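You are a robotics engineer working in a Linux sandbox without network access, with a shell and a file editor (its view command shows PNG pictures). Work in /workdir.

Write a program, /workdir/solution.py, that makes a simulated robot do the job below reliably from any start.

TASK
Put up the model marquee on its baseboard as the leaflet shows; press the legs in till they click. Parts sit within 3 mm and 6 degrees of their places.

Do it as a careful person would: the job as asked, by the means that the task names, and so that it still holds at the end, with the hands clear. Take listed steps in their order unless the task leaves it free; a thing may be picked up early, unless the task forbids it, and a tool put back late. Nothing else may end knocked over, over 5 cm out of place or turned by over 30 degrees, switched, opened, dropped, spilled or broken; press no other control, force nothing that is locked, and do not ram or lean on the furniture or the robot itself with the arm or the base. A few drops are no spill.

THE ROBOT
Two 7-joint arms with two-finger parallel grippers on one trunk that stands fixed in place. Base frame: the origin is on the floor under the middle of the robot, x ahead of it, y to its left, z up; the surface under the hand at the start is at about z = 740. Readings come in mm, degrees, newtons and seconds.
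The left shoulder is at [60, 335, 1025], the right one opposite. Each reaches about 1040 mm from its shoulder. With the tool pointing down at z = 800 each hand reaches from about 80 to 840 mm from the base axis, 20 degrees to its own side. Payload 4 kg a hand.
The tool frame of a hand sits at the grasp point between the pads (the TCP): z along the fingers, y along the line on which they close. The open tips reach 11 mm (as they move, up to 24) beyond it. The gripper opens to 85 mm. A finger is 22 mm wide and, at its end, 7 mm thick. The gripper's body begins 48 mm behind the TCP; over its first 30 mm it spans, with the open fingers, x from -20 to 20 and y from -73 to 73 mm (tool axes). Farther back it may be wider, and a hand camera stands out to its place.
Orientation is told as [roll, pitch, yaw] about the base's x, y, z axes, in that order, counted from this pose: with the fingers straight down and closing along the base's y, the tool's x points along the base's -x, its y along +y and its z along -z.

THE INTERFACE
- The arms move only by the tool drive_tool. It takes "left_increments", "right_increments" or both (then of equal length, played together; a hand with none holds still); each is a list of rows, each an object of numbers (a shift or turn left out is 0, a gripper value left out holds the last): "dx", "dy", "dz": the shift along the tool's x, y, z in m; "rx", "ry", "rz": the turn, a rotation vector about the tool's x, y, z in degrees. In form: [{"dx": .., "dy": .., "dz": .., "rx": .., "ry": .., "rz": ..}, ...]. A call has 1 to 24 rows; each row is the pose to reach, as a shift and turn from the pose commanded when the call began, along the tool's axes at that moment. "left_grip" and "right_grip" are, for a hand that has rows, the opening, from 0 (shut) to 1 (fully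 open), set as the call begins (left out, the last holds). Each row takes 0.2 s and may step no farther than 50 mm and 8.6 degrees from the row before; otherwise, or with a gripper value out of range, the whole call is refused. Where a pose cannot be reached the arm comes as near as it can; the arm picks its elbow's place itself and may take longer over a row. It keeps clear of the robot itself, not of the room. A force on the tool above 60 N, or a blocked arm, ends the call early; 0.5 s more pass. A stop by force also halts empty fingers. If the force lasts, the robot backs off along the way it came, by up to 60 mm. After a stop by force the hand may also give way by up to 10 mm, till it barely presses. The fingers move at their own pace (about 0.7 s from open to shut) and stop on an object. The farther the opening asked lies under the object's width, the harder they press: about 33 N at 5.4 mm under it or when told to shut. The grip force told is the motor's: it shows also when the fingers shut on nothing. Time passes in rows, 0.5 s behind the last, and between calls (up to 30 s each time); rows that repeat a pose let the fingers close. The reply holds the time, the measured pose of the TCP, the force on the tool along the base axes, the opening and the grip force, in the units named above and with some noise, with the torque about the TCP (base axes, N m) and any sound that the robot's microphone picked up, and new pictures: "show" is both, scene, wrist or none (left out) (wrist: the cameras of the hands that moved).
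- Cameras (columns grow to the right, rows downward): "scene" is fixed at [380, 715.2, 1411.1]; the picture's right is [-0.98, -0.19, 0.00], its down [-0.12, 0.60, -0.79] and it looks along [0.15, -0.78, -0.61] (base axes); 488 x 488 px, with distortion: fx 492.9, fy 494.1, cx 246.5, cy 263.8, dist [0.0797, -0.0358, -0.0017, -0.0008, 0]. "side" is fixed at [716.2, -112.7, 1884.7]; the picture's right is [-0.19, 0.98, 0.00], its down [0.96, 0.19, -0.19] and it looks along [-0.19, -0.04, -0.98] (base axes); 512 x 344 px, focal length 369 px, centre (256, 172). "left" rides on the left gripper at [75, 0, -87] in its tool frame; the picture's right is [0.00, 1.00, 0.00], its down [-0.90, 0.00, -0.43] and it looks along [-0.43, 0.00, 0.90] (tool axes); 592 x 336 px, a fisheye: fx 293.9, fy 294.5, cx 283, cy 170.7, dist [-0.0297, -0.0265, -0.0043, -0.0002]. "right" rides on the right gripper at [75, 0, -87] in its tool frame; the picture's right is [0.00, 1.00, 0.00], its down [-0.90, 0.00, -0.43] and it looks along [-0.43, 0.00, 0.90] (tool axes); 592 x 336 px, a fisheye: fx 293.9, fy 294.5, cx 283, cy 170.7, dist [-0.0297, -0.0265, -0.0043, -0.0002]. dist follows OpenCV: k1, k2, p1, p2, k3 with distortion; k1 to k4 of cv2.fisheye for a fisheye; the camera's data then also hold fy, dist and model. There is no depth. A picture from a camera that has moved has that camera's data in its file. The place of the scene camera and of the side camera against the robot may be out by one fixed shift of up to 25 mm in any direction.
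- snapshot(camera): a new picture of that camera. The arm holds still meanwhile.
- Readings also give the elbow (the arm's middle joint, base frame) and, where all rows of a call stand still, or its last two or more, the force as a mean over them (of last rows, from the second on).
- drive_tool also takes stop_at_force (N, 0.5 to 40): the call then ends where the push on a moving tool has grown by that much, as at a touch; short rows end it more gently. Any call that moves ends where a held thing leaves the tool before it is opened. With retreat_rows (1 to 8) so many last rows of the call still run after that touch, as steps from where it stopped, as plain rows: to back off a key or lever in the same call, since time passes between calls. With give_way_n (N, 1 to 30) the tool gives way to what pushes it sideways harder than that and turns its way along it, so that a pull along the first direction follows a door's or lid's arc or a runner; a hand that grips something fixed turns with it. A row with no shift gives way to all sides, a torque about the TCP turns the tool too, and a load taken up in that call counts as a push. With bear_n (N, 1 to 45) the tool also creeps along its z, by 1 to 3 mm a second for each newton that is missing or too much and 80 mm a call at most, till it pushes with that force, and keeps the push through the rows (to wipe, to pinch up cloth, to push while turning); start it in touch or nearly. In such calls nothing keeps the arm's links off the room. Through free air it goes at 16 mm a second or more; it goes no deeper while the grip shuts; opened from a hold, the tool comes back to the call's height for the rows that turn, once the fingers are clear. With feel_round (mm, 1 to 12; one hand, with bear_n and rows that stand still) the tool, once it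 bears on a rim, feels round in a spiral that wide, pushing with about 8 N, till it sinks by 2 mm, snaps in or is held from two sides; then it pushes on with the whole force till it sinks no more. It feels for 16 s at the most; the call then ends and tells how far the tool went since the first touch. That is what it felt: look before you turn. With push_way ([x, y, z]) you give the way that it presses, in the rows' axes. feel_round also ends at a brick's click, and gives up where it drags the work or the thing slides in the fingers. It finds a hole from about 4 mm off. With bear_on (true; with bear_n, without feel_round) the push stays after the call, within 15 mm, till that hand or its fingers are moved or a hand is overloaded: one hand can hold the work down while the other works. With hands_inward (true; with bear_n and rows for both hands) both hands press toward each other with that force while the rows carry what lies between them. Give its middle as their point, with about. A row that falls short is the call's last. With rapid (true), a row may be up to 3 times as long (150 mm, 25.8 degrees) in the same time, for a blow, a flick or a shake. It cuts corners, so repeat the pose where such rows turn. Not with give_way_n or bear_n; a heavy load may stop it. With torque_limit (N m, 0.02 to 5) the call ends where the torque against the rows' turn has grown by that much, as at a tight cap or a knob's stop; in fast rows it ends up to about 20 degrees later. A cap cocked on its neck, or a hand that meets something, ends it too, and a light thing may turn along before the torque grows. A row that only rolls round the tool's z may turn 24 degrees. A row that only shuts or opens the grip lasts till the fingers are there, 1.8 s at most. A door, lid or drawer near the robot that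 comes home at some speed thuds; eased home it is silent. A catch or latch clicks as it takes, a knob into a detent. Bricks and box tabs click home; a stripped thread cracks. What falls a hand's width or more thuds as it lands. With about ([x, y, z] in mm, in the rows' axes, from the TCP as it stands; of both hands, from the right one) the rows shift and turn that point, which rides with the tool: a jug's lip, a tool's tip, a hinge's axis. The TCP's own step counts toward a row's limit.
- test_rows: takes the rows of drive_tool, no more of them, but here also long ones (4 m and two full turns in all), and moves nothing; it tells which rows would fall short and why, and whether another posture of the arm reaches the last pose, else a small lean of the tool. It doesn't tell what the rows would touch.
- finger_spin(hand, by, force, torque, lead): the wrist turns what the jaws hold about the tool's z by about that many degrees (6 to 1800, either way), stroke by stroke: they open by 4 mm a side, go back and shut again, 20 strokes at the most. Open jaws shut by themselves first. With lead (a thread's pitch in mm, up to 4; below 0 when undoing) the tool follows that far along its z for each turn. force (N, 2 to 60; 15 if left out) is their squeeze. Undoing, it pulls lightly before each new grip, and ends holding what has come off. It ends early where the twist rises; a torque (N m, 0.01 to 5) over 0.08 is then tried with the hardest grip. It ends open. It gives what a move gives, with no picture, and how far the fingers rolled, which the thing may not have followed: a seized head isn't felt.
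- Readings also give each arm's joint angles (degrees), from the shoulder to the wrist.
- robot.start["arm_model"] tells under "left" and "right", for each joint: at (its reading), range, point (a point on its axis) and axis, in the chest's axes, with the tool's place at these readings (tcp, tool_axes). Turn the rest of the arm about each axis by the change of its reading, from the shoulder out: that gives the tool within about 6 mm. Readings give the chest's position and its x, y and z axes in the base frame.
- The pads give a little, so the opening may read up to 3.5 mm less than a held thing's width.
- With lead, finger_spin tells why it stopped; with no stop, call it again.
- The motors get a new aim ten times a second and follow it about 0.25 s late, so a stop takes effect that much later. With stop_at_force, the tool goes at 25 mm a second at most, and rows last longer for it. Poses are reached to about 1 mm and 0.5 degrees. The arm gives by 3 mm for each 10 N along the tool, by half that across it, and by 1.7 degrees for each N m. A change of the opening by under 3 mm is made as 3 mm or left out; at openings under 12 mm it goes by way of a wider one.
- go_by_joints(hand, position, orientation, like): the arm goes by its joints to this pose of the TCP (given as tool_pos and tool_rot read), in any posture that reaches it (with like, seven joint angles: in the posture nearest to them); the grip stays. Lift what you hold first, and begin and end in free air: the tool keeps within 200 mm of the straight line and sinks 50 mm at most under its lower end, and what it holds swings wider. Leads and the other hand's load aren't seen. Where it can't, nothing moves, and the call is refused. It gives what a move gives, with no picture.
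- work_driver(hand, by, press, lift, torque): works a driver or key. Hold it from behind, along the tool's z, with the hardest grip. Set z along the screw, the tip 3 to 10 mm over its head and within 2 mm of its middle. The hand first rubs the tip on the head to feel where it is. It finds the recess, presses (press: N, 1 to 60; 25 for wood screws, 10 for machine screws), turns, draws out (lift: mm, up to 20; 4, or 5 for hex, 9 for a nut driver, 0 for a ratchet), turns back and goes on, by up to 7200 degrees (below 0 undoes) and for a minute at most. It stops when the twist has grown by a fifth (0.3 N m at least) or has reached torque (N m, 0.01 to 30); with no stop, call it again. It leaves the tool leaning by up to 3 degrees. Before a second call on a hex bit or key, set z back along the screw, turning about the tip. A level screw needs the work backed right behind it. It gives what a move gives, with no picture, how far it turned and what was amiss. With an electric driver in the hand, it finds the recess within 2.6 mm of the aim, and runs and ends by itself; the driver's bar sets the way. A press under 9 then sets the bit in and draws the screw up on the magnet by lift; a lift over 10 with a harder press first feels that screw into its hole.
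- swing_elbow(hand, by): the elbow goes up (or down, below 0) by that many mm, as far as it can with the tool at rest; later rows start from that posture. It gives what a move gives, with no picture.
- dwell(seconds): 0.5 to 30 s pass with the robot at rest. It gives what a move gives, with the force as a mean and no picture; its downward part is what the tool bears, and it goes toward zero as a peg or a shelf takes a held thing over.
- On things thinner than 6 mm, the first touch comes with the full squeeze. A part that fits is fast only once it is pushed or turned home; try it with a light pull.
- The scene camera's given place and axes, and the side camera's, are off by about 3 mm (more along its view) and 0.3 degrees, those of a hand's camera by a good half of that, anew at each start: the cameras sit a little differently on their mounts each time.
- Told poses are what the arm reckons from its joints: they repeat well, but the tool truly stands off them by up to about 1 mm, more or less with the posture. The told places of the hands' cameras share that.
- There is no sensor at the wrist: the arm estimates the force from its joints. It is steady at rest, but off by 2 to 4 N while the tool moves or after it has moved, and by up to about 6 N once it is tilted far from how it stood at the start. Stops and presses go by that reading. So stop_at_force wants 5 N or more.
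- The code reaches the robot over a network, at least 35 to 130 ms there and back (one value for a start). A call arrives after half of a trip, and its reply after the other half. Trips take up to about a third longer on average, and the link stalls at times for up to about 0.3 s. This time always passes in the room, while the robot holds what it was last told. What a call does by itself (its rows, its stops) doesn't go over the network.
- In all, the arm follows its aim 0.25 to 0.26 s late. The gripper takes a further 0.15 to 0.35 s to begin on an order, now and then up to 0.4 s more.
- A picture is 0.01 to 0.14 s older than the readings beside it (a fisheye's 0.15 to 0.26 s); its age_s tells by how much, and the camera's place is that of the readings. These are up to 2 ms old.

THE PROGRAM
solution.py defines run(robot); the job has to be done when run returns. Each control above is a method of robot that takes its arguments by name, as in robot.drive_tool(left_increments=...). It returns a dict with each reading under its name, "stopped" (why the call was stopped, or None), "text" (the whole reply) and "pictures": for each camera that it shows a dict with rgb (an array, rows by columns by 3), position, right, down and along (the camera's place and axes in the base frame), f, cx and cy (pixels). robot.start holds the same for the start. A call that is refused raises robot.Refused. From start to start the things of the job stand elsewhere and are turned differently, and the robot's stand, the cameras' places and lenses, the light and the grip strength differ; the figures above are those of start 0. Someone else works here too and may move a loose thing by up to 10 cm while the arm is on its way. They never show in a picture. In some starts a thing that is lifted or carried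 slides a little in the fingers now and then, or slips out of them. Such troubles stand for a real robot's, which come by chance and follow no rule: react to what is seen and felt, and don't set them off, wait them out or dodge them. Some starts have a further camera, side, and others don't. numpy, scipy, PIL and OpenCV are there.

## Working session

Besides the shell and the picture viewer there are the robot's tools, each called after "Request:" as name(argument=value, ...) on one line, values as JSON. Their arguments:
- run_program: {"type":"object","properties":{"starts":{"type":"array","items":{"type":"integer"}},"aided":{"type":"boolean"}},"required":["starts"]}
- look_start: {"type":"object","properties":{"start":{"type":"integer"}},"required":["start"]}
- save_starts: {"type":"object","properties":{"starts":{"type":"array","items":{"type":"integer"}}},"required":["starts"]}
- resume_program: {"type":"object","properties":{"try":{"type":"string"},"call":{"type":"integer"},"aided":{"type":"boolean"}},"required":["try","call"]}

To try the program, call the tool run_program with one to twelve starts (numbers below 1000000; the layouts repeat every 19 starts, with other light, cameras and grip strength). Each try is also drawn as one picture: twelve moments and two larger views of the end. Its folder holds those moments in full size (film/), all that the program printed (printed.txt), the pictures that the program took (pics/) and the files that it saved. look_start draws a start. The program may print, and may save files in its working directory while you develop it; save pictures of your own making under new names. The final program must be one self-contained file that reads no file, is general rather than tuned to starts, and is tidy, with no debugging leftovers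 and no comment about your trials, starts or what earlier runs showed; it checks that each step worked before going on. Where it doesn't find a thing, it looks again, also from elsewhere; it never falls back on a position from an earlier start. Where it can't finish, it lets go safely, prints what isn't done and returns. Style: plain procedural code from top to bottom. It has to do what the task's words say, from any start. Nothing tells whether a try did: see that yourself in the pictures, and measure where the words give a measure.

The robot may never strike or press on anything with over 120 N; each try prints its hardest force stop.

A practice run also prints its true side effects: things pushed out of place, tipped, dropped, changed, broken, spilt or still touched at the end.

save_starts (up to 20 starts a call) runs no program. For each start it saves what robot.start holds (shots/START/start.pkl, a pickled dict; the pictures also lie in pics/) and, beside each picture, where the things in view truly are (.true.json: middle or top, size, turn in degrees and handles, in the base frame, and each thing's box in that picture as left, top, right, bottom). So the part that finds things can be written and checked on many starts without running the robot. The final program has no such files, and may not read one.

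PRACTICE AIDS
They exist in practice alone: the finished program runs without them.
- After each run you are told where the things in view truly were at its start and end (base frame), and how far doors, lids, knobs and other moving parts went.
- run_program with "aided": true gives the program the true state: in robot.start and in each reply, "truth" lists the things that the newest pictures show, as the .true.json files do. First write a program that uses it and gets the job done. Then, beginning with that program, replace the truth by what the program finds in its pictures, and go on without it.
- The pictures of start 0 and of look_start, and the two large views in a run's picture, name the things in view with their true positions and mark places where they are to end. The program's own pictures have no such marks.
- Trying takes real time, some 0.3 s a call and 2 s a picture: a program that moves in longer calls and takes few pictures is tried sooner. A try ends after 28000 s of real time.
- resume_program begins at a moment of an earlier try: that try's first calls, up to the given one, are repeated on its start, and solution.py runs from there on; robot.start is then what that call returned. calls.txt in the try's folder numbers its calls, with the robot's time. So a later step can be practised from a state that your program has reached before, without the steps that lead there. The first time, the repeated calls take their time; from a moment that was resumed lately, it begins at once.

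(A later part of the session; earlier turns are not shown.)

```bash
cd /workdir && cat src/e_motion.py src/f_survey.py src/g_plan.py src/h_job.py
```

```text
# ---------------------------------------------------------------- the arms

def call(control, **arguments):
    """Uses one of the robot's controls and keeps its readings."""
    robot = state["robot"]
    try:
        reply = getattr(robot, control)(**arguments)
    except robot.Refused as refusal:
        raise Trouble(f"the robot refused a move: {refusal}") from refusal
    if "t" in reply:
        state["readings"] = reply
    return reply


def reading(hand, name):
    return np.array(state["readings"][f"{hand}_{name}"], float)


def tool_pose(hand):
    return shift(*reading(hand, "tool_pos")) @ turn("xyz", reading(hand, "tool_rot")) @ FINGERS_DOWN


def opening_of(hand):
    return float(reading(hand, "gripper_width"))


def angle_about(axis, start, end):
    return np.degrees(np.arctan2(np.cross(start, end) @ axis, start @ end))


def shoulder_to_wrist(hand, tool):
    return tool[:3, 3] - WRIST_TO_TCP * tool[:3, 2] - state["shoulder"][hand]


def posture_for(hand, tool):
    """The joint angles for a pose of the tool, with the elbow up and somewhat outward."""
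    side, reach = SIDE[hand], shoulder_to_wrist(hand, tool)
    length, way = np.linalg.norm(reach), unit(reach)
    above = unit(UP - way[2] * way)
    out = np.cos(ELBOW_OUT) * above + np.sin(ELBOW_OUT) * side * np.cross(above, way)
    lean = np.clip((UPPER_ARM ** 2 + length ** 2 - FOREARM ** 2) / (2 * UPPER_ARM * length), -0.999, 0.999)
    upper = lean * way + np.sqrt(1 - lean ** 2) * out
    fore, fingers = unit(reach - UPPER_ARM * upper), tool[:3, 2]
    shoulder, elbow, wrist = unit(np.cross([UP, upper, fore], [upper, fore, fingers]))
    return np.array([-side * np.degrees(np.arctan2(upper[1], upper[0])), angle_about(shoulder, UP, upper),
                     angle_about(side * upper, shoulder, elbow), angle_about(elbow, upper, fore),
                     angle_about(side * fore, elbow, wrist), angle_about(wrist, fore, fingers),
                     angle_about(side * fingers, wrist, -tool[:3, 1])])


def strain(hand, tool):
    """0 for a pose that the arm takes with ease, 1 or more for one that is beyond it."""
    joints = posture_for(hand, tool)
    length = np.linalg.norm(shoulder_to_wrist(hand, tool))
    return max(0, (length - 670) / 57, (joints[3] - 128) / 14, (joints[5] - 100) / 15, (28 - joints[5]) / 18,
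               (abs(joints[6]) - 155) / 25, (abs(joints[4]) - 100) / 50)


def drive(hand, poses, opening=None, **options):
    """Sends the tool through up to 24 poses in one call, and keeps track of the pose it aims at."""
    start = state["aim"][hand]
    steps = [step_between(start, pose) / [1000, 1000, 1000, 1, 1, 1] for pose in poses]
    options[f"{hand}_increments"] = [dict(zip(("dx", "dy", "dz", "rx", "ry", "rz"), step.tolist()))
                                     for step in steps]
    if opening is not None:
        options[f"{hand}_grip"] = opening / FULL_OPENING
    reply = call("drive_tool", **options)
    if not reply["stopped"]:
        state["aim"][hand] = poses[-1]
    elif "on the row's line" in reply["stopped"]:
        whole, done = step_between(start, poses[-1]), step_between(start, tool_pose(hand))
        state["aim"][hand] = start @ step_pose(whole * np.clip(done @ whole / (whole @ whole + 1e-9), 0, 1))
    else:
        state["aim"][hand] = tool_pose(hand)
    return reply


def line_between(start, end, stride):
    distance, angle = gap_between(start, end)
    count = int(max(distance / stride, angle / 8)) + 1
    return [start @ step_pose(step_between(start, end) * k / count) for k in range(1, count + 1)]


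def in_calls(poses):
    return np.array_split(poses, (len(poses) + 23) // 24)


def follow(hand, waypoints, stride=42, opening=None):
    """Moves the tool through free air and lets it come to rest at the last waypoint."""
    corners, goal = [state["aim"][hand]] + list(waypoints), waypoints[-1]
    poses = [pose for pair in zip(corners, corners[1:]) for pose in line_between(*pair, stride)]
    for part in in_calls(poses + [goal] * 2):
        reply = drive(hand, part, opening)
        if reply["stopped"]:
            raise Trouble(f"a move was {reply['stopped']}")
        distance, angle = gap_between(tool_pose(hand), part[-1])
        if distance > 5 or angle > 1.5:
            state["aim"][hand] = tool_pose(hand)
            raise Trouble(f"the {hand} arm fell {distance:.0f} mm and {angle:.0f} degrees short")
    error = (tool_pose(hand) - goal)[:3, 3]
    if np.linalg.norm(error) > 1.5:
        state["aim"][hand] = shift(*0.8 * error) @ goal
        drive(hand, [goal] * 3)
    else:
        state["aim"][hand] = shift(*0.25 * error) @ goal


def lower(hand, goal, stride=4.9, force=7.0):
    """Moves the tool slowly towards a pose, up to a touch. Gives how far from the pose it ends."""
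    for part in in_calls(line_between(state["aim"][hand], goal, stride)):
        if drive(hand, part, stop_at_force=force)["stopped"]:
            break
    return gap_between(tool_pose(hand), goal)[0]


def set_fingers(hand, opening):
    drive(hand, [state["aim"][hand]], opening)


def set_posture(hand, tool):
    """Brings the arm into its usual posture at a pose in free air."""
    turned = Rotation.from_matrix((tool @ FINGERS_DOWN)[:3, :3]).as_euler("xyz", degrees=True)
    like = np.clip(posture_for(hand, tool), -172, 172)
    call("go_by_joints", hand=hand, position=tool[:3, 3].tolist(), orientation=turned.tolist(),
         like=like.tolist())
    state["aim"][hand] = tool if max(gap_between(tool_pose(hand), tool)) < 2 else tool_pose(hand)


def hand_pose(hand, x, y, z, spin=0.0, lean=0.0):
    """A pose with the fingers down, spun the way that the hand's wrist has room for."""
    return upright(x, y, z, SIDE[hand] * spin) @ turn("y", lean) @ FINGERS_DOWN


def sweep_between(hand, start, end):
    """Poses on the straight way between two, turning the way round that the wrist allows."""
    spins = []
    for pose in (start, end):
        reach = shoulder_to_wrist(hand, pose)
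        bearing = np.degrees(np.arctan2(reach[1], reach[0]))
        yaw = np.degrees(np.arctan2(-pose[0, 1], pose[1, 1]))
        joints = reading(hand, "joint angles") if pose is state["aim"][hand] else posture_for(hand, pose)
        spins.append(yaw + 360 * np.round((bearing + SIDE[hand] * (165 - joints[6]) - yaw) / 360))
    first, last = (turn("z", -spin) @ shift(*-pose[:3, 3]) @ pose for spin, pose in zip(spins, (start, end)))
    leaning = step_between(first, last)
    angle = np.hypot(spins[1] - spins[0], np.linalg.norm(leaning))
    count = int(max(gap_between(start, end)[0] / 38, angle / 7.5)) + 1
    return [upright(*(start[:3, 3] + share * (end - start)[:3, 3]), spins[0] + share * (spins[1] - spins[0]))
            @ first @ step_pose(share * leaning) for share in np.linspace(0, 1, count + 1)]


def hand_bodies(hand, tool, opening=None):
    """The hand and what it holds, with the tool at a pose."""
    bodies = [Thing("hand", gripper_shape(round(opening_of(hand) if opening is None else opening)), tool)]
    if state["load"][hand]:
        part, held = state["load"][hand]
        bodies.append(Thing(part.kind, part.shape, tool @ held))
    return bodies


def look(hand):
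    picture = call("snapshot", camera=hand)["pictures"][hand]
    view = view_of(picture, hand, hand_bodies(hand, tool_pose(hand)))
    state["view"][hand] = view
    return view


def foresee(hand, tool):
    """The hand's last view, as if its camera stood where a pose of the tool puts it."""
    view = state["view"][hand]
    return dict(view, camera=tool @ inverse(view["screens"][0].pose) @ view["camera"],
                screens=hand_bodies(hand, tool))


# ---------------------------------------------------------------- keeping clear

def height_map(hand, without=None):
    """The top of all that a hand could meet, for each cell of the map."""
    tops, places = np.full(MAP_SIZE, state["table"], np.float32), map_points(0.0)
    for body in state["things"] + hand_bodies(OTHER[hand], tool_pose(OTHER[hand])):
        for planes, corners in zip(body.shape["hulls"], body.shape["corners"]) if body is not without else []:
            i, j = cells_of(carry_points(body.pose, corners))
            window = np.s_[i.min():i.max() + 1, j.min():j.max() + 1]
            planes = planes @ inverse(body.pose)
            rates = planes[:, 2] + 1e-9
            meets = (CELL / 2 - places[window] @ planes[:, :3].T - planes[:, 3]) / rates
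            top, bottom = np.where(rates > 0, meets, 1e9).min(axis=2), np.where(rates < 0, meets, 0).max(axis=2)
            tops[window] = np.maximum(tops[window], top * (top > bottom))
    return tops


def widened(tops, margin):
    return cv2.dilate(tops, cv2.getStructuringElement(cv2.MORPH_ELLIPSE, (2 * round(margin / CELL) + 1,) * 2))


def skin_points(bodies):
    return np.vstack([carry_points(body.pose, body.shape["skin"]) for body in bodies])


def headroom(tops, points):
    return (points[:, 2] - tops[cells_of(points)]).min()


def route(hand, start, goal, skin, tops):
    """Poses that lead straight up, across above all that is in the way, and straight down."""
    poses, ceiling = sweep_between(hand, start, goal), widened(tops, 20) + 12
    heights = np.array([pose[2, 3] - min(0, headroom(ceiling, carry_points(pose, skin))) for pose in poses])
    heights = np.max([heights, np.r_[heights[1:], 0], np.r_[0, heights[:-1]]], axis=0)
    heights = np.minimum(np.maximum.accumulate(heights), np.maximum.accumulate(heights[::-1])[::-1])
    return [raised(pose, height - pose[2, 3]) for pose, height in zip(poses, heights)] + [goal]


def travel(hand, goal, opening=None):
    skin = skin_points(hand_bodies(hand, np.eye(4)) + hand_bodies(hand, np.eye(4), opening))
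    follow(hand, route(hand, state["aim"][hand], goal, skin, height_map(hand)), opening=opening)


def home_of(hand):
    return hand_pose(hand, 480, SIDE[hand] * 340, TABLE_Z + 340, 45)


def park(hand):
    aside = hand_pose(hand, 430, SIDE[hand] * 560, TABLE_Z + 310, 135)
    if gap_between(tool_pose(hand), aside)[0] > 20:
        travel(hand, aside)


def take_turn(hand):
    """Makes room for one hand's work, and sets its arm right where the elbow has wandered."""
    park(OTHER[hand])
    if np.abs(reading(hand, "joint angles") - posture_for(hand, tool_pose(hand))).max() > 40:
        travel(hand, home_of(hand))
        set_posture(hand, home_of(hand))


def viewpoint(hand, target, spin, distance, slant=0):
    """An easy pose in free air from which the hand points at a target, slanting towards its shoulder."""
    away = target - state["shoulder"][hand]
    bearing = np.degrees(np.arctan2(away[1], away[0]))
    skin, ceiling = skin_points(hand_bodies(hand, np.eye(4))), widened(height_map(hand), 20) + 12
    choices = []
    for tilt in range(-30, 51, 10):
        pose = (upright(*target, bearing) @ turn("y", -tilt) @ hand_pose(hand, 0, 0, distance, spin))
        lift = -min(0, headroom(ceiling, carry_points(pose, skin)))
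        pose = raised(pose, lift)
        choices.append((100 * strain(hand, pose) + abs(tilt - slant) + lift / 2, tilt, pose))
    return min(choices)[2]


# ---------------------------------------------------------------- taking stock

def nearest_hand(point):
    return "left" if point[1] > 0 else "right"


def look_at(hand, target, spin=20, distance=250, slant=0):
    take_turn(hand)
    travel(hand, viewpoint(hand, np.asarray(target, float), spin, distance, slant))
    return look(hand)


def take_stock():
    """Looks over the table, finds all things and measures how the cameras sit."""
    views = []
    for hand in HANDS:
        set_posture(hand, home_of(hand))
    for hand in HANDS:
        for x, lean in ((600, 0), (370, 10)):
            travel(hand, hand_pose(hand, x, SIDE[hand] * 300, TABLE_Z + 320, 0, lean))
            views.append(look(hand))
        park(hand)
    for kind in COUNTS:
        find(kind, views)
    board, = things_of("board")
    close = [look_at(hand, board.pose[:3, 3] + 20 * UP, *stand) for hand in HANDS[::-1]
             for stand in ((10, 220, 0), (10, 120, 20), (100, 170, 0), (190, 120, 0), (190, 220, 10))]
    calibrate(board, close)
    state["table"] = board.pose[2, 3]
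    for thing in state["things"]:
        if thing.on is None and thing is not board:
            bodies = with_riders(thing)
            move(bodies, upright(*thing.pose[:2, 3], state["table"], yaw_of(thing.pose)))
            fit(bodies, best_views(views + close, bodies), ON_TABLE, reaches=(4, 3, 2, 2))


# ---------------------------------------------------------------- choosing a grasp

PINCH = {"leg": (0, 0, 82), "truss": (0, 0, 49), "rail": (-40, 0, 9), "finial": (0, 0, 19), "bay": (0, 0, 78)}
WIDTH = {"leg": 10, "truss": 12, "rail": 13, "finial": 15, "bay": 14}
OPENING = {"leg": 28, "truss": 30, "rail": 23, "finial": 31, "bay": 32}
ENTRY = {"leg": 16, "truss": 12, "rail": 22, "finial": 12, "bay": 35}
ROUND = ("leg", "finial")


def like_turns(kind):
    """The turns about its upright that leave a kind of part as it is."""
    return [turn("z", yaw) for yaw in range(0, 360, 15 if kind in ROUND else 180)]


def grasp_of(kind, lean):
    """The tool's pose on a standing part, leaning about the line on which the fingers close."""
    dip = 11 * (np.cos(np.radians(lean)) + abs(np.sin(np.radians(lean))) - 1)
    return raised(shift(*PINCH[kind]), dip) @ turn("y", lean) @ FINGERS_DOWN @ shift(0, 0, -13)


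def awkwardness(hand, tool, opening, ceilings):
    """What it costs to come straight down to a pose: strain of the arm and lack of room."""
    worst = max(strain(hand, tool), strain(hand, raised(tool, 60)))
    if worst >= 1:
        return np.inf
    points = carry_points(tool, gripper_shape(opening)["skin"])
    tight = sum(headroom(ceiling, points) < 0.5 for ceiling in ceilings)
    if tight == len(ceilings):
        return np.inf
    return 3 * worst ** 2 + 0.3 * tight ** 2 + abs(posture_for(hand, tool)[6] - 60) / 1000


def plan_move(parts, target):
    """The hand, the part, the grasp on it and its like turn with which a target pose is best reached."""
    kind, plans = parts[0].kind, []
    turns = like_turns(kind)
    for hand, part in itertools.product(HANDS, parts):
        tops = height_map(hand, part)
        ceilings = [widened(tops, margin) for margin in (0, 2.5, 5, 12)]
        for lean in range(-40, 41, 10):
            grasps = [like @ grasp_of(kind, lean) for like in turns]
            picks, puts = ([awkwardness(hand, pose @ grasp, OPENING[kind], ceilings) for grasp in grasps]
                           for pose in (part.pose, target))
            plans += [(picks[i] + puts[j] + (lean / 25) ** 2, hand, part, grasps[i], grasps[j], tops)
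                      for i in np.argsort(picks)[:2] for j in np.argsort(puts)[:2]]
    best = np.inf, None
    for cost, hand, part, pick, put, tops in sorted(plans, key=lambda plan: plan[0]):
        if cost >= best[0]:
            break
        skin = np.vstack([gripper_shape(WIDTH[kind])["skin"], carry_points(inverse(pick), part.shape["skin"])])
        worst = max(strain(hand, pose) for pose in route(hand, part.pose @ pick, target @ put, skin, tops))
        if worst < 1 and cost + 2 * worst ** 2 < best[0]:
            best = cost + 2 * worst ** 2, (hand, part, pick, put @ inverse(pick))
    if best[1] is None:
        raise Trouble(f"no hand can bring a {kind} to its place")
    return best[1]


# ---------------------------------------------------------------- handling the parts

SEATS = ([("leg", shift(x, y, 18)) for y in EAVE_YS[::-1] for x in FRAME_XS]
         + [("truss", upright(x, 0, 114, 90)) for x in FRAME_XS[::-1]]
         + [("rail", shift(0, y, z)) for y, z in ((75, 136), (-75, 136), (0, 176))]
         + [("finial", shift(x, 0, 186)) for x in FRAME_XS]
         + [("bay", shift(x, 0, 125.5)) for x in (-57.5, 57.5)])


def locate(part, views):
    bodies = with_riders(part.on or part)
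    line_up(bodies, views, level_steps(6, 1, [0] if bodies[0].kind in ROUND else range(-2, 3)))
    share = fit(bodies, views, ON_TABLE, reaches=(3, 2, 2, 1.5))
    before = part.pose
    own = fit([part], views, (1, 1, 0.2, 0.2, 0.2, 0.01 if part.kind in ROUND else 1), reaches=(3, 2, 1.5, 1.5))
    dbg("locate", part.kind, round(share, 2), round(own, 2), step_between(before, part.pose))
    return share


def pick(hand, part, grasp):
    kind, goal = part.kind, part.pose @ grasp
    take_turn(hand)
    travel(hand, raised(goal, max(55, state["table"] + 150 - goal[2, 3])), OPENING[kind])
    if locate(part, [look(hand)]) < 0.25:
        raise Trouble(f"the {kind} is not where it was")
    goal = part.pose @ grasp
    if np.linalg.norm((goal - tool_pose(hand))[:2, 3]) > 2:
        follow(hand, [raised(goal, tool_pose(hand)[2, 3] - goal[2, 3])])
    if lower(hand, goal) > 2.5:
        raise Trouble(f"the fingers met something above the {kind}")
    before = part.pose
    share = fit([part], [look(hand)], (1, 1, 0.1, 0.1, 0.1, 0.01 if kind in ROUND else 1), reaches=(4, 3, 2, 2))
    dbg("close", round(share, 2), step_between(before @ grasp, part.pose @ grasp))
    if max(gap_between(tool_pose(hand), part.pose @ grasp)) > 1.5:
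        lower(hand, part.pose @ grasp)
    held = step_pose(step_between(tool_pose(hand), part.pose @ grasp) * (1, 0, 1, 0, 1, 0)) @ inverse(grasp)
    set_fingers(hand, 0)
    if abs(opening_of(hand) - WIDTH[kind]) > 3.5:
        raise Trouble(f"the fingers did not get the {kind}")
    state["things"].remove(part)
    state["load"][hand] = part, held
    follow(hand, [raised(state["aim"][hand], 40)], stride=11)


def put(hand, seat, like):
    board, = things_of("board")
    part, held = state["load"][hand]
    kind, place = SEATS[seat]
    goal = board.pose @ place @ like @ inverse(held)
    travel(hand, raised(goal, ENTRY[kind] + 25))
    view = look(hand)
    before = board.pose
    share = fit(with_riders(board), [view], (2, 2, 1, 0.15, 0.15, 1), reaches=(4, 3, 2, 1.5, 1.5))
    load = view["screens"][1]
    own = fit([load], [view], (0.5, 0.5, 0.5, 0.5, 0.5, 0.5), reaches=(4, 3, 2, 2))
    dbg("board", round(share, 2), (board.pose @ place - before @ place)[:3, 3], "load", round(own, 2),
        step_between(tool_pose(hand), load.pose @ inverse(held)), opening_of(hand))
    goal = board.pose @ place @ like @ inverse(held)
    follow(hand, [raised(goal, ENTRY[kind] + 4)], stride=10)
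    dbg("off", step_between(raised(goal, ENTRY[kind] + 4), tool_pose(hand)))
    for force in (7, 10):
        lower(hand, raised(goal, -2), stride=2, force=force)
        short = tool_pose(hand)[2, 3] - goal[2, 3]
        dbg("short", round(short, 1), reading(hand, "wrist_force"), str(state["readings"]["stopped"])[:17])
        if short < 4:
            break
    if kind == "leg" and short < 4:
        for depth in (16, 24, 32):
            reply = drive(hand, line_between(state["aim"][hand], raised(goal, -depth), 2), stop_at_force=30)
            dbg("pressed", depth, round(tool_pose(hand)[2, 3] - goal[2, 3], 1), reading(hand, "wrist_force"), reply.get("heard"))
            if "snap" in reply["text"]:
                break
        drive(hand, line_between(state["aim"][hand], goal, 8))
    set_fingers(hand, OPENING[kind])
    state["load"][hand] = None
    part.pose, part.on, part.seat = board.pose @ place @ like, board, seat
    state["things"].append(part)
    follow(hand, [raised(goal, 55)], stride=12)
    own = fit([part], [look(hand)], (1, 1, 1, 1, 1, 0.01 if kind in ROUND else 1), reaches=(4, 3, 2, 1.5, 1.5))
    dbg("placed", round(own, 2), step_between(board.pose @ place @ like, part.pose))
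    part.pose = board.pose @ place @ like


def run(robot):
    shoulders = {hand: np.add(robot.start["arm_model"][hand]["point"][1], robot.start["chest position"])
                 for hand in HANDS}
    state.update(robot=robot, readings=robot.start, shoulder=shoulders, table=TABLE_Z, things=[], view={}, aim={},
                 mount={hand: np.eye(4) for hand in HANDS}, load=dict.fromkeys(HANDS))
    take_stock()
    dbg(state["table"], [step_between(np.eye(4), state["mount"][hand]) for hand in HANDS])
    board, = things_of("board")
    for seat, (kind, place) in enumerate(SEATS):
        parts = [part for part in things_of(kind) if part.seat is None]
        parts.sort(key=lambda part: gap_between(part.pose, board.pose)[0])
        hand, part, grasp, like = plan_move(parts[:2], board.pose @ place)
        dbg("=====", seat, kind, hand, round(180 - tilt_of(grasp)))
        try:
            pick(hand, part, grasp)
            put(hand, seat, like)
        except Trouble as trouble:
            print(seat, trouble)
            look(hand)
            where = np.r_[tool_pose(hand)[:2, 3], 760]
            state["load"][hand] = None
            follow(hand, [raised(state["aim"][hand], 60)], opening=85)
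            look_at(hand, where, 20, 220)
            look_at(hand, where, 140, 220, 20)
            return
    for hand in HANDS:
        park(hand)
```

```bash
cd /workdir && cat dev/build.sh dev/dbg.py dev/lib.py dev/c3.py dev/p1.py dev/f3.py
```

```text
cd /workdir; cat src/*.py dev/dbg.py "$@" > solution.py; python3 -c "import solution"

# ---- dev hooks
import pickle as _pk, sys as _sys, time as _time
np.set_printoptions(precision=2, suppress=True, linewidth=200)
_n = [0, 0]
_call = call
def call(control, **a):
    try:
        r = _call(control, **a)
    except Trouble as e:
        open("log.txt", "a").write(f"REFUSED {control} {e}\n")
        raise
    _n[1] += 1
    if control == "snapshot":
        _n[0] += 1
        f = _sys._getframe(2); tag = f.f_code.co_name + "-" + f.f_back.f_code.co_name
        world = [dict(kind=b.kind, pose=b.pose, seat=b.seat, on=b.on and b.on.kind) for b in state.get("things", [])]
        load = state["load"][a["camera"]]
        _pk.dump({"pic": r["pictures"][a["camera"]], "last": {k: v for k, v in state["readings"].items() if k not in ("pictures", "truth")},
                  "truth": r.get("truth"), "world": world, "load": load and (load[0].kind, load[1]), "mount": state["mount"], "table": state.get("table")}, open(f"s{_n[1]:04d}_{a['camera']}_{tag.replace('<','').replace('>','')}.pkl", "wb"))
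    else:
        h = a.get("hand") or ("left" if "left_increments" in a else "right")
        extra = [l for l in r["text"].split("\n") if not l.startswith(("t:", "left_", "right_", "chest", "left joints", "right joints"))]
        open("log.txt", "a").write(f"{_n[1]} t={r.get('t')} {_sys._getframe(2).f_code.co_name}<{_sys._getframe(3).f_code.co_name} {h[0]} n={len(a.get(h + '_increments', []))} {r.get(h + '_tool_pos')} {r.get(h + '_tool_rot')} F={r.get(h + '_wrist_force')} w={r.get(h + '_gripper_width')} J={np.round(r.get(h + '_joint angles', [])).astype(int)} {extra or ''}\n")
    return r
def dbg(*a):
    print(f"[{_n[1]}]", *a, file=open("dbg.txt", "a"))
import glob,pickle,sys,json,os,time
for _f in sorted(glob.glob('/workdir/src/*.py')): exec(compile(open(_f).read(),_f,'exec'))
from PIL import Image
np.set_printoptions(precision=2,suppress=True,linewidth=200)
state.update(mount={h:np.eye(4) for h in HANDS},things=[],table=740.0,load=None,shoulder={h:np.array([60,335*SIDE[h],1025.]) for h in HANDS})
def T(kind,pose): return Thing(kind,SHAPES[kind],pose)
def tool_from(r,h): return shift(*r[h+'_tool_pos'])@turn('xyz',r[h+'_tool_rot'])@FINGERS_DOWN
def load(f):
    d=pickle.load(open(f,'rb')); h='left' if '_left' in os.path.basename(f) else 'right'
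    tool=tool_from(d['last'],h); v=view_of(d['pic'],h,tool,[Thing('hand',gripper_shape(round(d['last'][h+'_gripper_width'])),tool)]); v['tool']=tool; v['raw']=d['pic']['rgb']; v['last']=d['last']; v['name']=os.path.basename(f); v['extra']=d
    return v
def loads(pat): return [load(f) for f in sorted(glob.glob('/workdir/runs/'+pat))]
def overlay(v,bodies,sc=3,others=(),crop=True,pad=15):
    im=cv2.resize(np.ascontiguousarray(v.get('raw',v['rgb'].astype(np.uint8))),None,fx=sc,fy=sc,interpolation=cv2.INTER_CUBIC)
    allp=[]
    for b in bodies:
        _,px,_=seen_edges(v,[b]); allp.append(px)
        for p in px: cv2.circle(im,tuple(np.round(((p+.5)*sc-.5)*16).astype(int)),12,(255,0,255),-1,cv2.LINE_AA,4)
    allp=np.vstack(allp)
    if crop and len(allp):
        lo=np.maximum(allp.min(0)-pad,0)*sc; hi=(allp.max(0)+pad)*sc
        im=im[int(lo[1]):int(hi[1]),int(lo[0]):int(hi[0])]
    return im
def sheet(ims,W=1500,f='/workdir/tmp/m.png'):
    x=y=h=0; pos=[]
    for i in ims:
        if x+i.shape[1]>W and x: x=0;y+=h;h=0
        pos.append((x,y)); x+=i.shape[1]+2; h=max(h,i.shape[0]+2)
    M=Image.new('RGB',(max(p[0]+i.shape[1] for p,i in zip(pos,ims)),y+h))
    for p,i in zip(pos,ims): M.paste(Image.fromarray(i),p)
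    M.save(f)
def rectify(v,T,xs,ys,sc=6,grid=10):
    X,Y=np.meshgrid(np.arange(xs[0],xs[1],1/sc),np.arange(ys[1],ys[0],-1/sc))
    px=project(v,carry_points(T,np.stack([X,Y,0*X],-1)))
    im=cv2.remap(v['raw'],px.astype(np.float32),None,cv2.INTER_CUBIC)
    if grid:
      for x in range(int(np.ceil(xs[0]/grid))*grid,xs[1],grid):
        for y in range(int(np.ceil(ys[0]/grid))*grid,ys[1],grid):
            cv2.drawMarker(im,(int((x-xs[0])*sc),int((ys[1]-y)*sc)),(255,0,255) if x and y else (0,0,255),cv2.MARKER_CROSS,5)
    return im
from scipy.spatial import cKDTree
def bundle(V,make,dims,poses,spread,mount=True,reaches=(6,4,3,2,2,1.5,1.5,1.5),others=(),dsig=2.0):
    keys=list(dims); d=np.array([dims[k] for k in keys],float)+0.0137; d0=d.copy()
    bodies=[Thing('x',None,p.copy()) for p in poses]; nb=len(bodies); n=12+6*nb+len(d)
    for reach in reaches:
        sh=make(**dict(zip(keys,d))); eps=2e-3
        shp=[make(**dict(zip(keys,d+eps*np.eye(len(d))[k]))) for k in range(len(d))]
        for b in bodies: b.shape=sh
        H=np.zeros((n,n)); g=np.zeros(n); allr=[]
        for v in V:
            for i,b in enumerate(bodies):
                pts,pulls,off,w=edge_terms(v,[b],reach)
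                if not len(pts): continue
                J=np.zeros((len(pts),n)); h=HANDS.index(v['hand'])
                J[:,6*h:6*h+6]=-levers(camera_of(v),pts,pulls)
                J[:,12+6*i:18+6*i]=levers(b.pose,pts,pulls)
                eye=carry_points(inverse(b.pose),camera_of(v)[:3,3])
                for k,s in enumerate(shp):
                    q=carry_points(b.pose,outline(s,eye)[:,:3]); _,j=cKDTree(q).query(pts); m=(q[j]-pts)/eps
                    m[np.linalg.norm(m,axis=1)>6]=0
                    J[:,12+6*nb+k]=(m*pulls).sum(1)
                W=J.T*w/(0.5*reach)**2; H+=W@J; g+=W@off; allr.append(off[w>.2])
        sig=np.r_[np.tile([3,3,3,.3,.3,.3],2)*(1 if mount else 1e-4),np.tile(spread,nb),[dsig]*len(d)]
        e=np.r_[np.concatenate([step_between(state['mount'][h],np.eye(4))*mount for h in HANDS]),np.concatenate([step_between(b.pose,p) for b,p in zip(bodies,poses)]),d0-d]
        x=np.linalg.solve(H+np.diag(sig**-2.),g+e/sig**2)
        for k,h in enumerate(HANDS): state['mount'][h]=state['mount'][h]@step_pose(x[6*k:6*k+6])
        for i,b in enumerate(bodies): b.pose=b.pose@step_pose(x[12+6*i:18+6*i])
        d+=x[12+6*nb:]
    sd=np.sqrt(np.diag(np.linalg.inv(H+np.diag(sig**-2.))))
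    print('rms',np.concatenate(allr).std().round(3),'dims',{k:f'{a:.2f}~{s:.2f}' for k,a,s in zip(keys,d,sd[12+6*nb:])})
    if mount: print('mount',[step_between(np.eye(4),state['mount'][h]) for h in HANDS], sd[:12])
    for b in bodies: print('  pose',b.pose[:3,3],round(yaw_of(b.pose),2),round(tilt_of(b.pose),2))
    return bodies
NOM=shift(75,0,-87.7)@turn('y',-25.5)@turn('z',90)
def truth(s):
    th={}
    for f in glob.glob(f'/workdir/shots/{s%19}/pics/*.true.json'):
        for t in json.load(open(f))['things']: th[(t['name'],tuple(t['centre']))]=t
    out={}
    for t in th.values():
        k={'model baseboard':'board','roof truss':'truss','roof rail':'rail','ball finial':'finial','striped roof bay':'bay','marquee leg':'leg'}[t['name']]
        out.setdefault(k,[]).append(upright(*t['centre'][:2],t['foot_top_z'][0],t['yaw']+90*(k=='truss')))
    for k in('truss','rail'):
        out[k+' rack']=[upright(*np.mean([p[:2,3] for p in out[k]],0),740,yaw_of(out[k][0]))]
    P=np.array([p[:2,3] for p in out['leg']]); D=np.linalg.norm(P[:,None]-P,axis=2); i,j=np.unravel_index(D.argmax(),D.shape)
    out['leg rack']=[upright(*(P[i]+P[j])/2,740,yaw_of(out['leg'][0]))]
    return out
def restore(v):
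    d=v['extra']; state['mount']={h:m.copy() for h,m in d['mount'].items()}; state['table']=d['table']
    state['things']=[T(b['kind'],b['pose']) for b in d['world']]
    for t,b in zip(state['things'],d['world']):
        t.seat=b['seat']; t.on=things_of(b['on'])[0] if b['on'] else None
    state['readings']=d['last']
_load=load
def load(f):
    v=_load(f); L=v['extra'].get('load')
    if L: v['screens'].append(T(L[0],v['tool']@L[1]))
    return v
def label(im,t):
    im=np.ascontiguousarray(im); cv2.putText(im,str(t),(3,13),cv2.FONT_HERSHEY_SIMPLEX,0.45,(255,255,0),1,cv2.LINE_AA); return im
NAMES={'model baseboard':'board','roof truss':'truss','roof rail':'rail','ball finial':'finial','striped roof bay':'bay','marquee leg':'leg'}
MID={'leg':54,'truss':42,'rail':5,'finial':15,'bay':40,'board':17}
def true_near(d,kind,pose):
    c=carry_points(pose,[0,0,MID[kind]]); L=[t for t in (d['truth'] or []) if NAMES.get(t['name'])==kind]
    if not L: return None,None
    t=min(L,key=lambda t:np.linalg.norm(np.array(t['centre'])-c)); return t,np.array(t['centre'])-c
from lib import *
out={}
for s in (0,1,3,4,6,9,10,11,12,13,16,18)[int(sys.argv[1])::2]:
    S=loads(f'008_start{s}/s*take_stock-run.pkl'); V=loads(f'008_start{s}/s*look_at-take_stock.pkl'); restore(V[0]); t0=time.time()
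    for v in S: state['mount'][v['hand']]=inverse(v['tool'])@told_camera(v['extra']['pic'])
    M0=dict(state['mount'])
    for h in HANDS: calibrate_on_pads(h,S)
    M1=dict(state['mount'])
    for h in HANDS: calibrate_on_pads(h,S+V)
    d=[(state['mount'][h]-M1[h])[:3,3] for h in HANDS]
    b,=things_of('board'); calibrate_on_board(b,V)
    for h in HANDS: calibrate_on_pads(h,S+V)
    P=b.pose; E=[]; sh=[]
    for v in V:
        sh.append(fit([b],[v],(2,2,1,.1,.1,1))); E.append(step_between(P,b.pose)); b.pose=P
    print(s,round(time.time()-t0),np.abs(d).max().round(1),(P-truth(s)['board'][0])[:3,3],'sd',np.std(E,0),'minshare',round(min(sh),2),*[step_between(M0[h],state['mount'][h])[3:] for h in HANDS])
    pickle.dump((dict(state['mount']),P),open(f'../tmp/cal{s}.pkl','wb'))
# offline planner check on the true layouts
from lib import *
def setup(s):
    TT=truth(s); state['things']=[]; state['load']=dict.fromkeys(HANDS); rd={}
    for h in HANDS:
        t=hand_pose(h,430,SIDE[h]*560,1050,135)
        rd.update({h+'_tool_pos':t[:3,3],h+'_tool_rot':[0,0,SIDE[h]*135],h+'_gripper_width':85,h+'_joint angles':posture_for(h,t)})
    state['readings']=rd
    b=TT['board'][0]
    if b[0,1]<0: b=b@turn('z',180)
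    board=T('board',b); state['things']+=[board,T('leaflet',upright(b[0,3]+160,b[1,3],740,-90))]
    for k in CONTENTS:
        r=T(k,TT[k][0]); state['things'].append(r)
        state['things']+=[Thing(CONTENTS[k][0],SHAPES[CONTENTS[k][0]],r.pose@shift(*p),r) for p in CONTENTS[k][1]]
    for k in('bay','finial'): state['things']+=[T(k,p) for p in TT[k]]
    return board
if __name__=='__main__':
  for s in range(19)[int(sys.argv[1])::2]:
    board=setup(s); out=[]; t0=time.time()
    for seat,(kind,place) in enumerate(SEATS):
        parts=[p for p in things_of(kind) if p.seat is None]
        parts.sort(key=lambda part: gap_between(part.pose, board.pose)[0])
        if not parts: out.append('none'); continue
        try:
            hand,part,grasp,like=plan_move(parts[:2],board.pose@place)
            out.append(f"{kind[0]}{hand[0].upper()}{np.degrees(np.arcsin(grasp[2,0])):.0f}")
        except Trouble: out.append(kind+'FAIL'); part=parts[0]
        part.pose,part.on,part.seat=board.pose@place,board,seat
    print(s,round(time.time()-t0),' '.join(out),flush=True)
from lib import *
for d in sorted(glob.glob('../runs/004_*'))[int(sys.argv[1])::2]:
    s=int(d.split('start')[1]); TT=truth(s); V=loads(f'004_start{s}/s*.pkl'); t0=time.time(); out=[]; state['things']=[]
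    for k in COUNTS:
        F=find(k,V); o=k+':'
        for m,b in sorted(F,key=lambda p:-p[0]):
            f=b[0]
            e=min([np.linalg.norm((f.pose-p)[:2,3]) for p in TT.get(k,[f.pose])])
            o+=f" {e:.0f}({f.dbg[0]*100:.0f},{f.dbg[1]*100:.0f})"+(str(f.pose[:2,3].round()) if e>15 else '')
        out.append(o)
    print(s,round(time.time()-t0),' '.join(out))
```

```bash
cd /workdir && ls runs/008_start6 | head -100 | tr '\n' ' '; ls runs/008_start6/film | tr '\n' ' '; ls pics | head -30 | tr '\n' ' '; cat runs/008_start6/dbg.txt | head -60
```

```text
calls.txt dbg.txt film film.png log.txt pics printed.txt s0004_left_take_stock-run.pkl s0006_left_take_stock-run.pkl s0009_right_take_stock-run.pkl s0011_right_take_stock-run.pkl s0015_right_look_at-take_stock.pkl s0017_right_look_at-take_stock.pkl s0019_right_look_at-take_stock.pkl s0021_right_look_at-take_stock.pkl s0023_right_look_at-take_stock.pkl s0027_left_look_at-take_stock.pkl s0029_left_look_at-take_stock.pkl s0031_left_look_at-take_stock.pkl s0033_left_look_at-take_stock.pkl s0035_left_look_at-take_stock.pkl s0037_left_pick-run.pkl s0040_left_pick-run.pkl s0044_left_put-run.pkl s0051_left_put-run.pkl s0053_left_pick-run.pkl s0055_left_pick-run.pkl s0059_left_put-run.pkl s0066_left_put-run.pkl s0068_left_pick-run.pkl s0070_left_pick-run.pkl s0074_left_put-run.pkl s0081_left_put-run.pkl s0083_left_pick-run.pkl s0086_left_pick-run.pkl s0090_left_put-run.pkl s0097_left_put-run.pkl s0099_left_pick-run.pkl s0101_left_pick-run.pkl s0105_left_put-run.pkl s0112_left_put-run.pkl s0114_left_pick-run.pkl s0116_left_pick-run.pkl s0120_left_put-run.pkl s0127_left_put-run.pkl s0129_left_pick-run.pkl s0132_left_pick-run.pkl s0136_left_put-run.pkl s0142_left_put-run.pkl s0144_left_pick-run.pkl s0146_left_pick-run.pkl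 s0150_left_put-run.pkl s0155_left_put-run.pkl s0157_left_pick-run.pkl s0159_left_pick-run.pkl s0163_left_put-run.pkl s0168_left_put-run.pkl s0170_left_pick-run.pkl s0173_left_pick-run.pkl s0178_left_put-run.pkl s0183_left_put-run.pkl s0187_right_pick-run.pkl s0189_right_pick-run.pkl s0194_right_put-run.pkl s0199_right_put-run.pkl s0204_right_pick-run.pkl s0206_right_pick-run.pkl s0210_right_put-run.pkl s0215_right_put-run.pkl s0217_right_pick-run.pkl s0220_right_pick-run.pkl s0224_right_put-run.pkl s0229_right_put-run.pkl s0231_right_pick-run.pkl s0235_right_pick-run.pkl s0239_right_put-run.pkl s0244_right_put-run.pkl s0246_right_pick-run.pkl s0249_right_pick-run.pkl s0253_right_put-run.pkl s0258_right_put-run.pkl s0260_right_pick-run.pkl s0263_right_pick-run.pkl s0267_right_put-run.pkl s0272_right_put-run.pkl s0274_right_pick-run.pkl s0277_right_pick-run.pkl s0281_right_put-run.pkl s0286_right_put-run.pkl solution.py 00_0s.png 01_26s.png 02_62s.png 03_91s.png 04_120s.png 05_158s.png 06_188s.png 07_233s.png 08_292s.png 09_362s.png 10_455s.png 11_559s.png [35] 738.0140230085826 [array([ 1.3 , -0.15, -1.95, -0.32,  0.05, -0.45]), array([-1.18, -1.32,  2.15, -0.13,  0.31, -0.47])]
[35] ===== 0 leg left 0
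[37] locate leg 0.47 0.34 [-0.15  0.01  0.   -0.02 -0.01 -0.  ]
[40] close 0.45 [ 0.05  0.08  0.01  0.03 -0.    0.  ]
[44] board 0.77 [ 1.78 -0.76  0.44] load 0.15 [ 0.06  0.06  0.08 -0.35  0.04 -0.  ] 9.6
[45] off [-0.35 -0.06  0.13 -0.12 -0.    0.06]
[46] short 0.9 [ 2.4 -2.3  2.1] stopped in row 11
[47] pressed 16 -0.7 [-3.9  1.8 22.8] snap
[51] placed 0.4 [-0.08 -0.46  0.09 -0.18  0.01 -0.  ]
[51] ===== 1 leg left 10
[53] locate leg 0.51 0.29 [ 0.19  0.03  0.    0.01 -0.01  0.  ]
[55] close 0.47 [-0.32  0.34 -0.06  0.    0.    0.  ]
[59] board 0.68 [-0.2  -0.21  0.15] load 0.24 [-0.27  0.66 -0.13  0.09  0.03  0.02] 9.9
[60] off [-0.03 -0.04  0.23 -0.06  0.12  0.11]
[61] short 1.8 [-1.  -0.9  6.3] None
[62] pressed 16 0.5 [-2.1  1.7 19.9] snap
[66] placed 0.4 [ 0.05  0.29  0.11  0.28  0.08 -0.  ]
[66] ===== 2 leg left 30
[68] locate leg 0.6 0.32 [ 0.08  0.06  0.    0.03  0.01 -0.  ]
[70] close 0.32 [ 0.06  0.07  0.04  0.01 -0.01  0.01]
[74] board 0.74 [-1.36 -1.17  1.06] load 0.17 [-0.35  0.63 -0.21  0.21  0.18  0.12] 9.9
[75] off [-0.01  0.08 -0.39 -0.2  -0.09  0.08]
[76] short 0.2 [ 2.3 -1.3  3.1] None
[77] pressed 16 -1.0 [-0.2  2.3 16.6] snap
[81] placed 0.34 [ 0.24  0.13 -0.01  0.22 -0.25  0.  ]
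[81] ===== 3 leg left 0
[83] locate leg 0.51 0.33 [-0.04  0.22  0.01  0.05 -0.06  0.  ]
[86] close 0.48 [ 0.57  0.46  0.01  0.01 -0.01  0.  ]
[90] board 0.42 [ 1.04  2.81 -0.91] load 0.17 [ 0.21 -0.03  0.01 -0.22 -0.12  0.  ] 9.9
[91] off [ 0.25  0.1  -0.56 -0.13 -0.04  0.15]
[92] short 0.6 [0.4 0.3 5.2] None
[93] pressed 16 -4.0 [-0.6  1.5 22.2] snap
[97] placed 0.1 [-0.62 -1.25 -0.05 -0.36  0.42 -0.  ]
[97] ===== 4 leg left 0
[99] locate leg 0.64 0.4 [-0.09  0.12  0.01 -0.03 -0.02 -0.  ]
[101] close 0.48 [-0.26  0.42 -0.    0.05  0.01 -0.  ]
[105] board 0.56 [-1.98  1.53 -0.35] load 0.3 [ 0.28  0.01  0.06 -0.67 -0.25 -0.  ] 9.6
[106] off [-0.04 -0.24  0.03  0.08 -0.07 -0.19]
[107] short 0.3 [-0.4  1.3  3.4] None
[108] pressed 16 -1.1 [-2.6  6.1 23.3] snap
[112] placed 0.44 [ 0.21  0.   -0.22  0.03 -0.09  0.  ]
[112] ===== 5 leg left 10
[114] locate leg 0.63 0.37 [ 0.01  0.04 -0.   -0.02  0.01 -0.  ]
[116] close 0.27 [-0.2   0.67 -0.04  0.04  0.01  0.01]
[120] board 0.56 [-0.98 -0.53 -0.76] load 0.16 [-0.16  0.1  -0.14 -0.28  0.02 -0.05] 9.6
[121] off [-0.39  0.18  0.01  0.08  0.09  0.25]
[122] short 1.4 [ 1.2 -0.2  5.3] None
[123] pressed 16 0.2 [-1.5  4.  20.4] snap
[127] placed 0.47 [-0.15  0.12 -0.13  0.02  0.08  0.  ]
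[127] ===== 6 truss left 30
[129] locate truss 0.56 0.68 [-0.53  0.13  0.04  0.19  0.02 -0.05]
[132] close 0.66 [ 0.84  0.51 -0.47 -0.02 -0.01 -0.08]
[136] board 0.55 [1.19 0.06 0.46] load 0.23 [ 0.1   0.31 -0.18  0.17 -0.1   0.29] 12.0
[137] off [-0.86 -0.17  0.16  0.18 -0.19 -0.07]
[138] short 14.2 [0.4 0.  1.8] stopped in row 6 
[139] short 14.1 [ 0.5 -0.1  1.7] stopped in row 6 
[142] placed 0.59 [-0.12 -0.63 -0.38  0.09  0.01 -0.12]
[142] ===== 7 truss left 10
[144] locate truss 0.58 0.64 [-0.03  0.01  0.06  0.07  0.08 -0.  ]
[146] close 0.67 [ 0.19  0.7  -0.06  0.03  0.   -0.01]
```

View /workdir/start0/pics/000_scene.png

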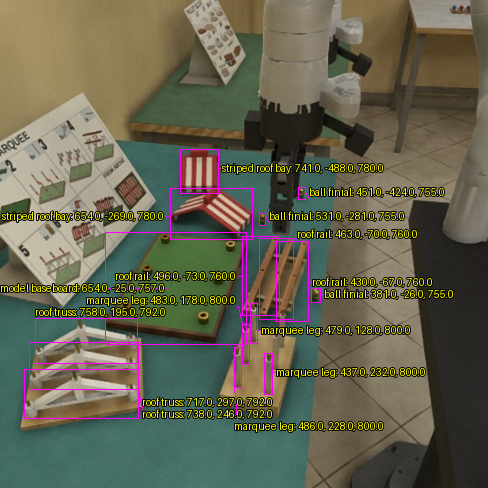

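View /workdir/runs/008_start6/film.png

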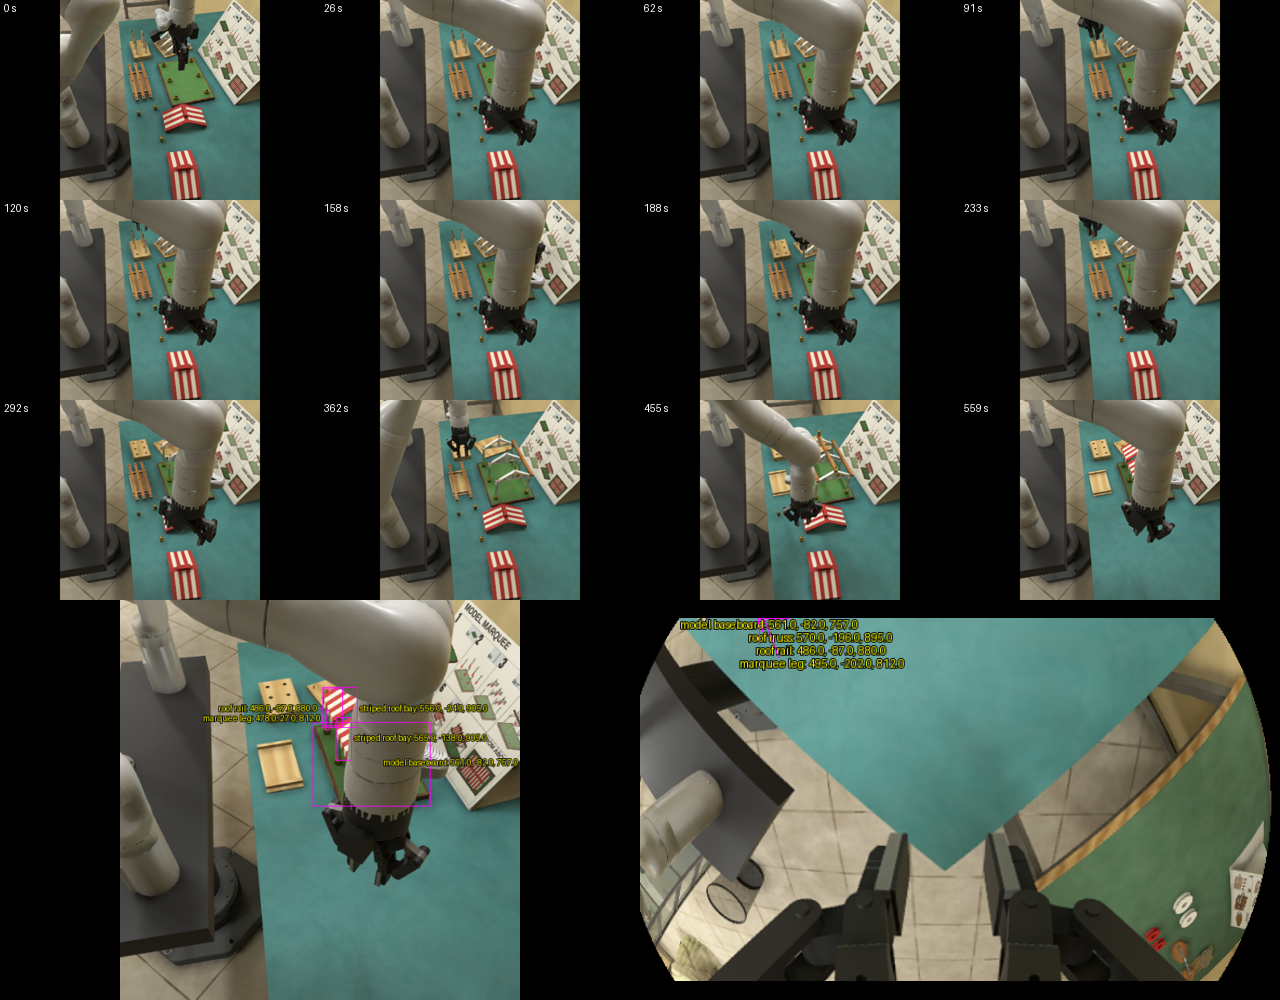

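```bash
cd /workdir && cat dev/mont.py dev/st.py; sed -n 36,52p runs/008_start6/log.txt | cut -c1-260; for s in 0 1 3 4 9 11 16; do echo "== $s"; cat runs/008_start$s/printed.txt; done
```

```text
import sys,pickle,glob
from PIL import Image, ImageDraw
# usage: mont.py cols scale files...
cols=int(sys.argv[1]); sc=float(sys.argv[2]); fs=sys.argv[3:]
crop=None
if fs[0].count(',')==3: crop=tuple(map(int,fs[0].split(','))); fs=fs[1:]
ims=[]
for f in fs:
    im=Image.fromarray(pickle.load(open(f,'rb'))['pic']['rgb']) if f.endswith('pkl') else Image.open(f).convert('RGB')
    if crop: im=im.crop(crop)
    im=im.resize((int(im.width*sc),int(im.height*sc)),Image.LANCZOS)
    ImageDraw.Draw(im).text((3,3),f.split('/')[-1][:40],fill=(255,0,255))
    ims.append(im)
w=max(i.width for i in ims);h=max(i.height for i in ims)
M=Image.new('RGB',(w*cols,h*((len(ims)+cols-1)//cols)))
for k,i in enumerate(ims): M.paste(i,((k%cols)*w,(k//cols)*h))
M.save('/workdir/tmp/m.png')
import sys,glob,re,numpy as np
np.set_printoptions(precision=2,suppress=True,linewidth=200)
S={}
for f in sorted(glob.glob(f'/workdir/runs/{sys.argv[1]}/dbg.txt')):
    st=f.split('start')[1].split('/')[0]
    if st in sys.argv[2:]: continue
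    kind=None
    for l in open(f):
        w=l.split()
        if len(w)<2: continue
        if w[1]=='=====': kind=w[3]; head=' '.join(w[2:]); continue
        if not kind: continue
        nums=[float(x) for x in re.findall(r'-?\d+\.?\d*',l.split('stopped')[0].split(']',1)[1])]
        S.setdefault((w[1],kind,len(nums)),[]).append(nums)
        if w[1]=='short' and nums[0]>3.5: print(st,head,l.strip())
        if w[1]=='pressed' and ('snap' not in l or nums[0]>16): print(st,head,l.strip())
for k in sorted(S):
    a=np.array(S[k])
    if k[2]: print(k[:2],len(a),'mean',a.mean(0),'sd',a.std(0),'min0',a[:,0].min())
56 t=124.3 set_fingers<pick l n=1 [395.4, 192.9, 839.5] [0.1, 10.1, 81.1] F=[2.9, -0.4, -0.2] w=9.9 J=[-23  36 -52 120  31  38  52] 
57 t=126.1 follow<pick l n=6 [395.0, 192.6, 879.7] [0.1, 10.1, 81.1] F=[0.4, -1.7, -0.9] w=9.9 J=[-27  33 -58 117  26  44  55] 
58 t=129.8 follow<travel l n=16 [636.7, -75.9, 893.3] [0.0, 10.1, 139.9] F=[0.3, 0.1, -1.3] w=9.9 J=[ 25  58 -28  47  24  70  -6] 
60 t=131.6 follow<put l n=5 [636.6, -75.8, 872.2] [0.0, 10.1, 139.9] F=[0.9, -0.5, -0.3] w=9.9 J=[ 25  59 -27  49  25  67  -6] 
61 t=134.3 lower<put l n=11 [636.7, -75.9, 854.2] [-0.1, 10.1, 139.9] F=[-1.0, -0.9, 6.3] w=9.6 J=[ 25  60 -27  50  25  64  -6] 
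62 t=136.5 put<run l n=8 [638.7, -76.7, 852.9] [-0.1, 10.7, 139.9] F=[-2.1, 1.7, 19.9] w=9.6 J=[ 25  60 -26  51  25  63  -7] ['heard: snap']
63 t=137.4 put<run l n=2 [637.6, -75.8, 853.3] [0.0, 10.5, 139.9] F=[3.5, -1.5, 2.9] w=9.6 J=[ 25  59 -26  51  25  64  -6] 
64 t=139.0 set_fingers<put l n=1 [636.5, -75.8, 852.0] [0.2, 10.0, 140.0] F=[1.1, 0.2, 0.9] w=27.6 J=[ 25  60 -26  50  24  64  -6] 
65 t=140.9 follow<put l n=7 [636.6, -75.7, 907.5] [0.2, 10.0, 139.9] F=[0.3, -0.6, 0.4] w=27.6 J=[ 26  57 -27  45  23  71  -5] 
67 t=148.1 follow<travel l n=15 [402.8, 147.0, 895.8] [-0.1, 30.0, 66.3] F=[1.3, -1.4, -0.7] w=27.6 J=[-37  52 -73 109  25  52  72] 
69 t=151.2 lower<pick l n=12 [401.4, 146.2, 841.6] [-0.1, 29.9, 66.0] F=[-0.8, -1.6, -0.2] w=27.6 J=[-34  56 -67 112  29  45  72] 
71 t=152.6 set_fingers<pick l n=1 [401.6, 145.8, 841.4] [-0.1, 30.0, 65.7] F=[-0.3, -3.2, -0.6] w=9.9 J=[-34  56 -67 112  29  45  72] 
72 t=154.4 follow<pick l n=6 [401.2, 146.3, 881.4] [-0.1, 30.0, 65.7] F=[0.4, -1.3, -1.4] w=9.9 J=[-36  53 -72 110  26  50  73] 
73 t=158.0 follow<travel l n=15 [645.8, -185.3, 895.0] [0.1, 30.0, 109.9] F=[0.5, -1.3, 0.0] w=9.9 J=[ 21  62 -41  50  24  50  24] 
75 t=159.7 follow<put l n=5 [644.3, -186.3, 875.3] [0.1, 29.9, 109.9] F=[0.7, 0.0, 0.7] w=9.9 J=[ 21  63 -40  52  24  47  24] 
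76 t=162.8 lower<put l n=12 [645.2, -186.4, 855.2] [-0.1, 30.1, 109.8] F=[2.3, -1.3, 3.1] w=9.9 J=[ 21  64 -39  53  25  44  24] 
77 t=164.8 put<run l n=7 [646.1, -187.3, 854.0] [-0.3, 30.6, 109.8] F=[-0.2, 2.3, 16.6] w=9.9 J=[ 21  64 -39  54  25  44  24] ['heard: snap']
== 0
0 the leg is not where it was
== 1
3 the leg is not where it was
== 3
Traceback (most recent call last):
  File "solution.py", line 1057, in run
    hand, part, grasp, like = plan_move(parts[:2], board.pose @ place)
                              ~~~~~~~~~^^^^^^^^^^^^^^^^^^^^^^^^^^^^^^^
  File "solution.py", line 959, in plan_move
    raise Trouble(f"no hand can bring a {kind} to its place")
<run_path>.Trouble: no hand can bring a bay to its place
== 4
0 the leg is not where it was
== 9
== 11
5 a move was stopped in row 6 (right hand): the held thing left the tool; the commanded pose is now the measured one
== 16
0 the leg is not where it was
```

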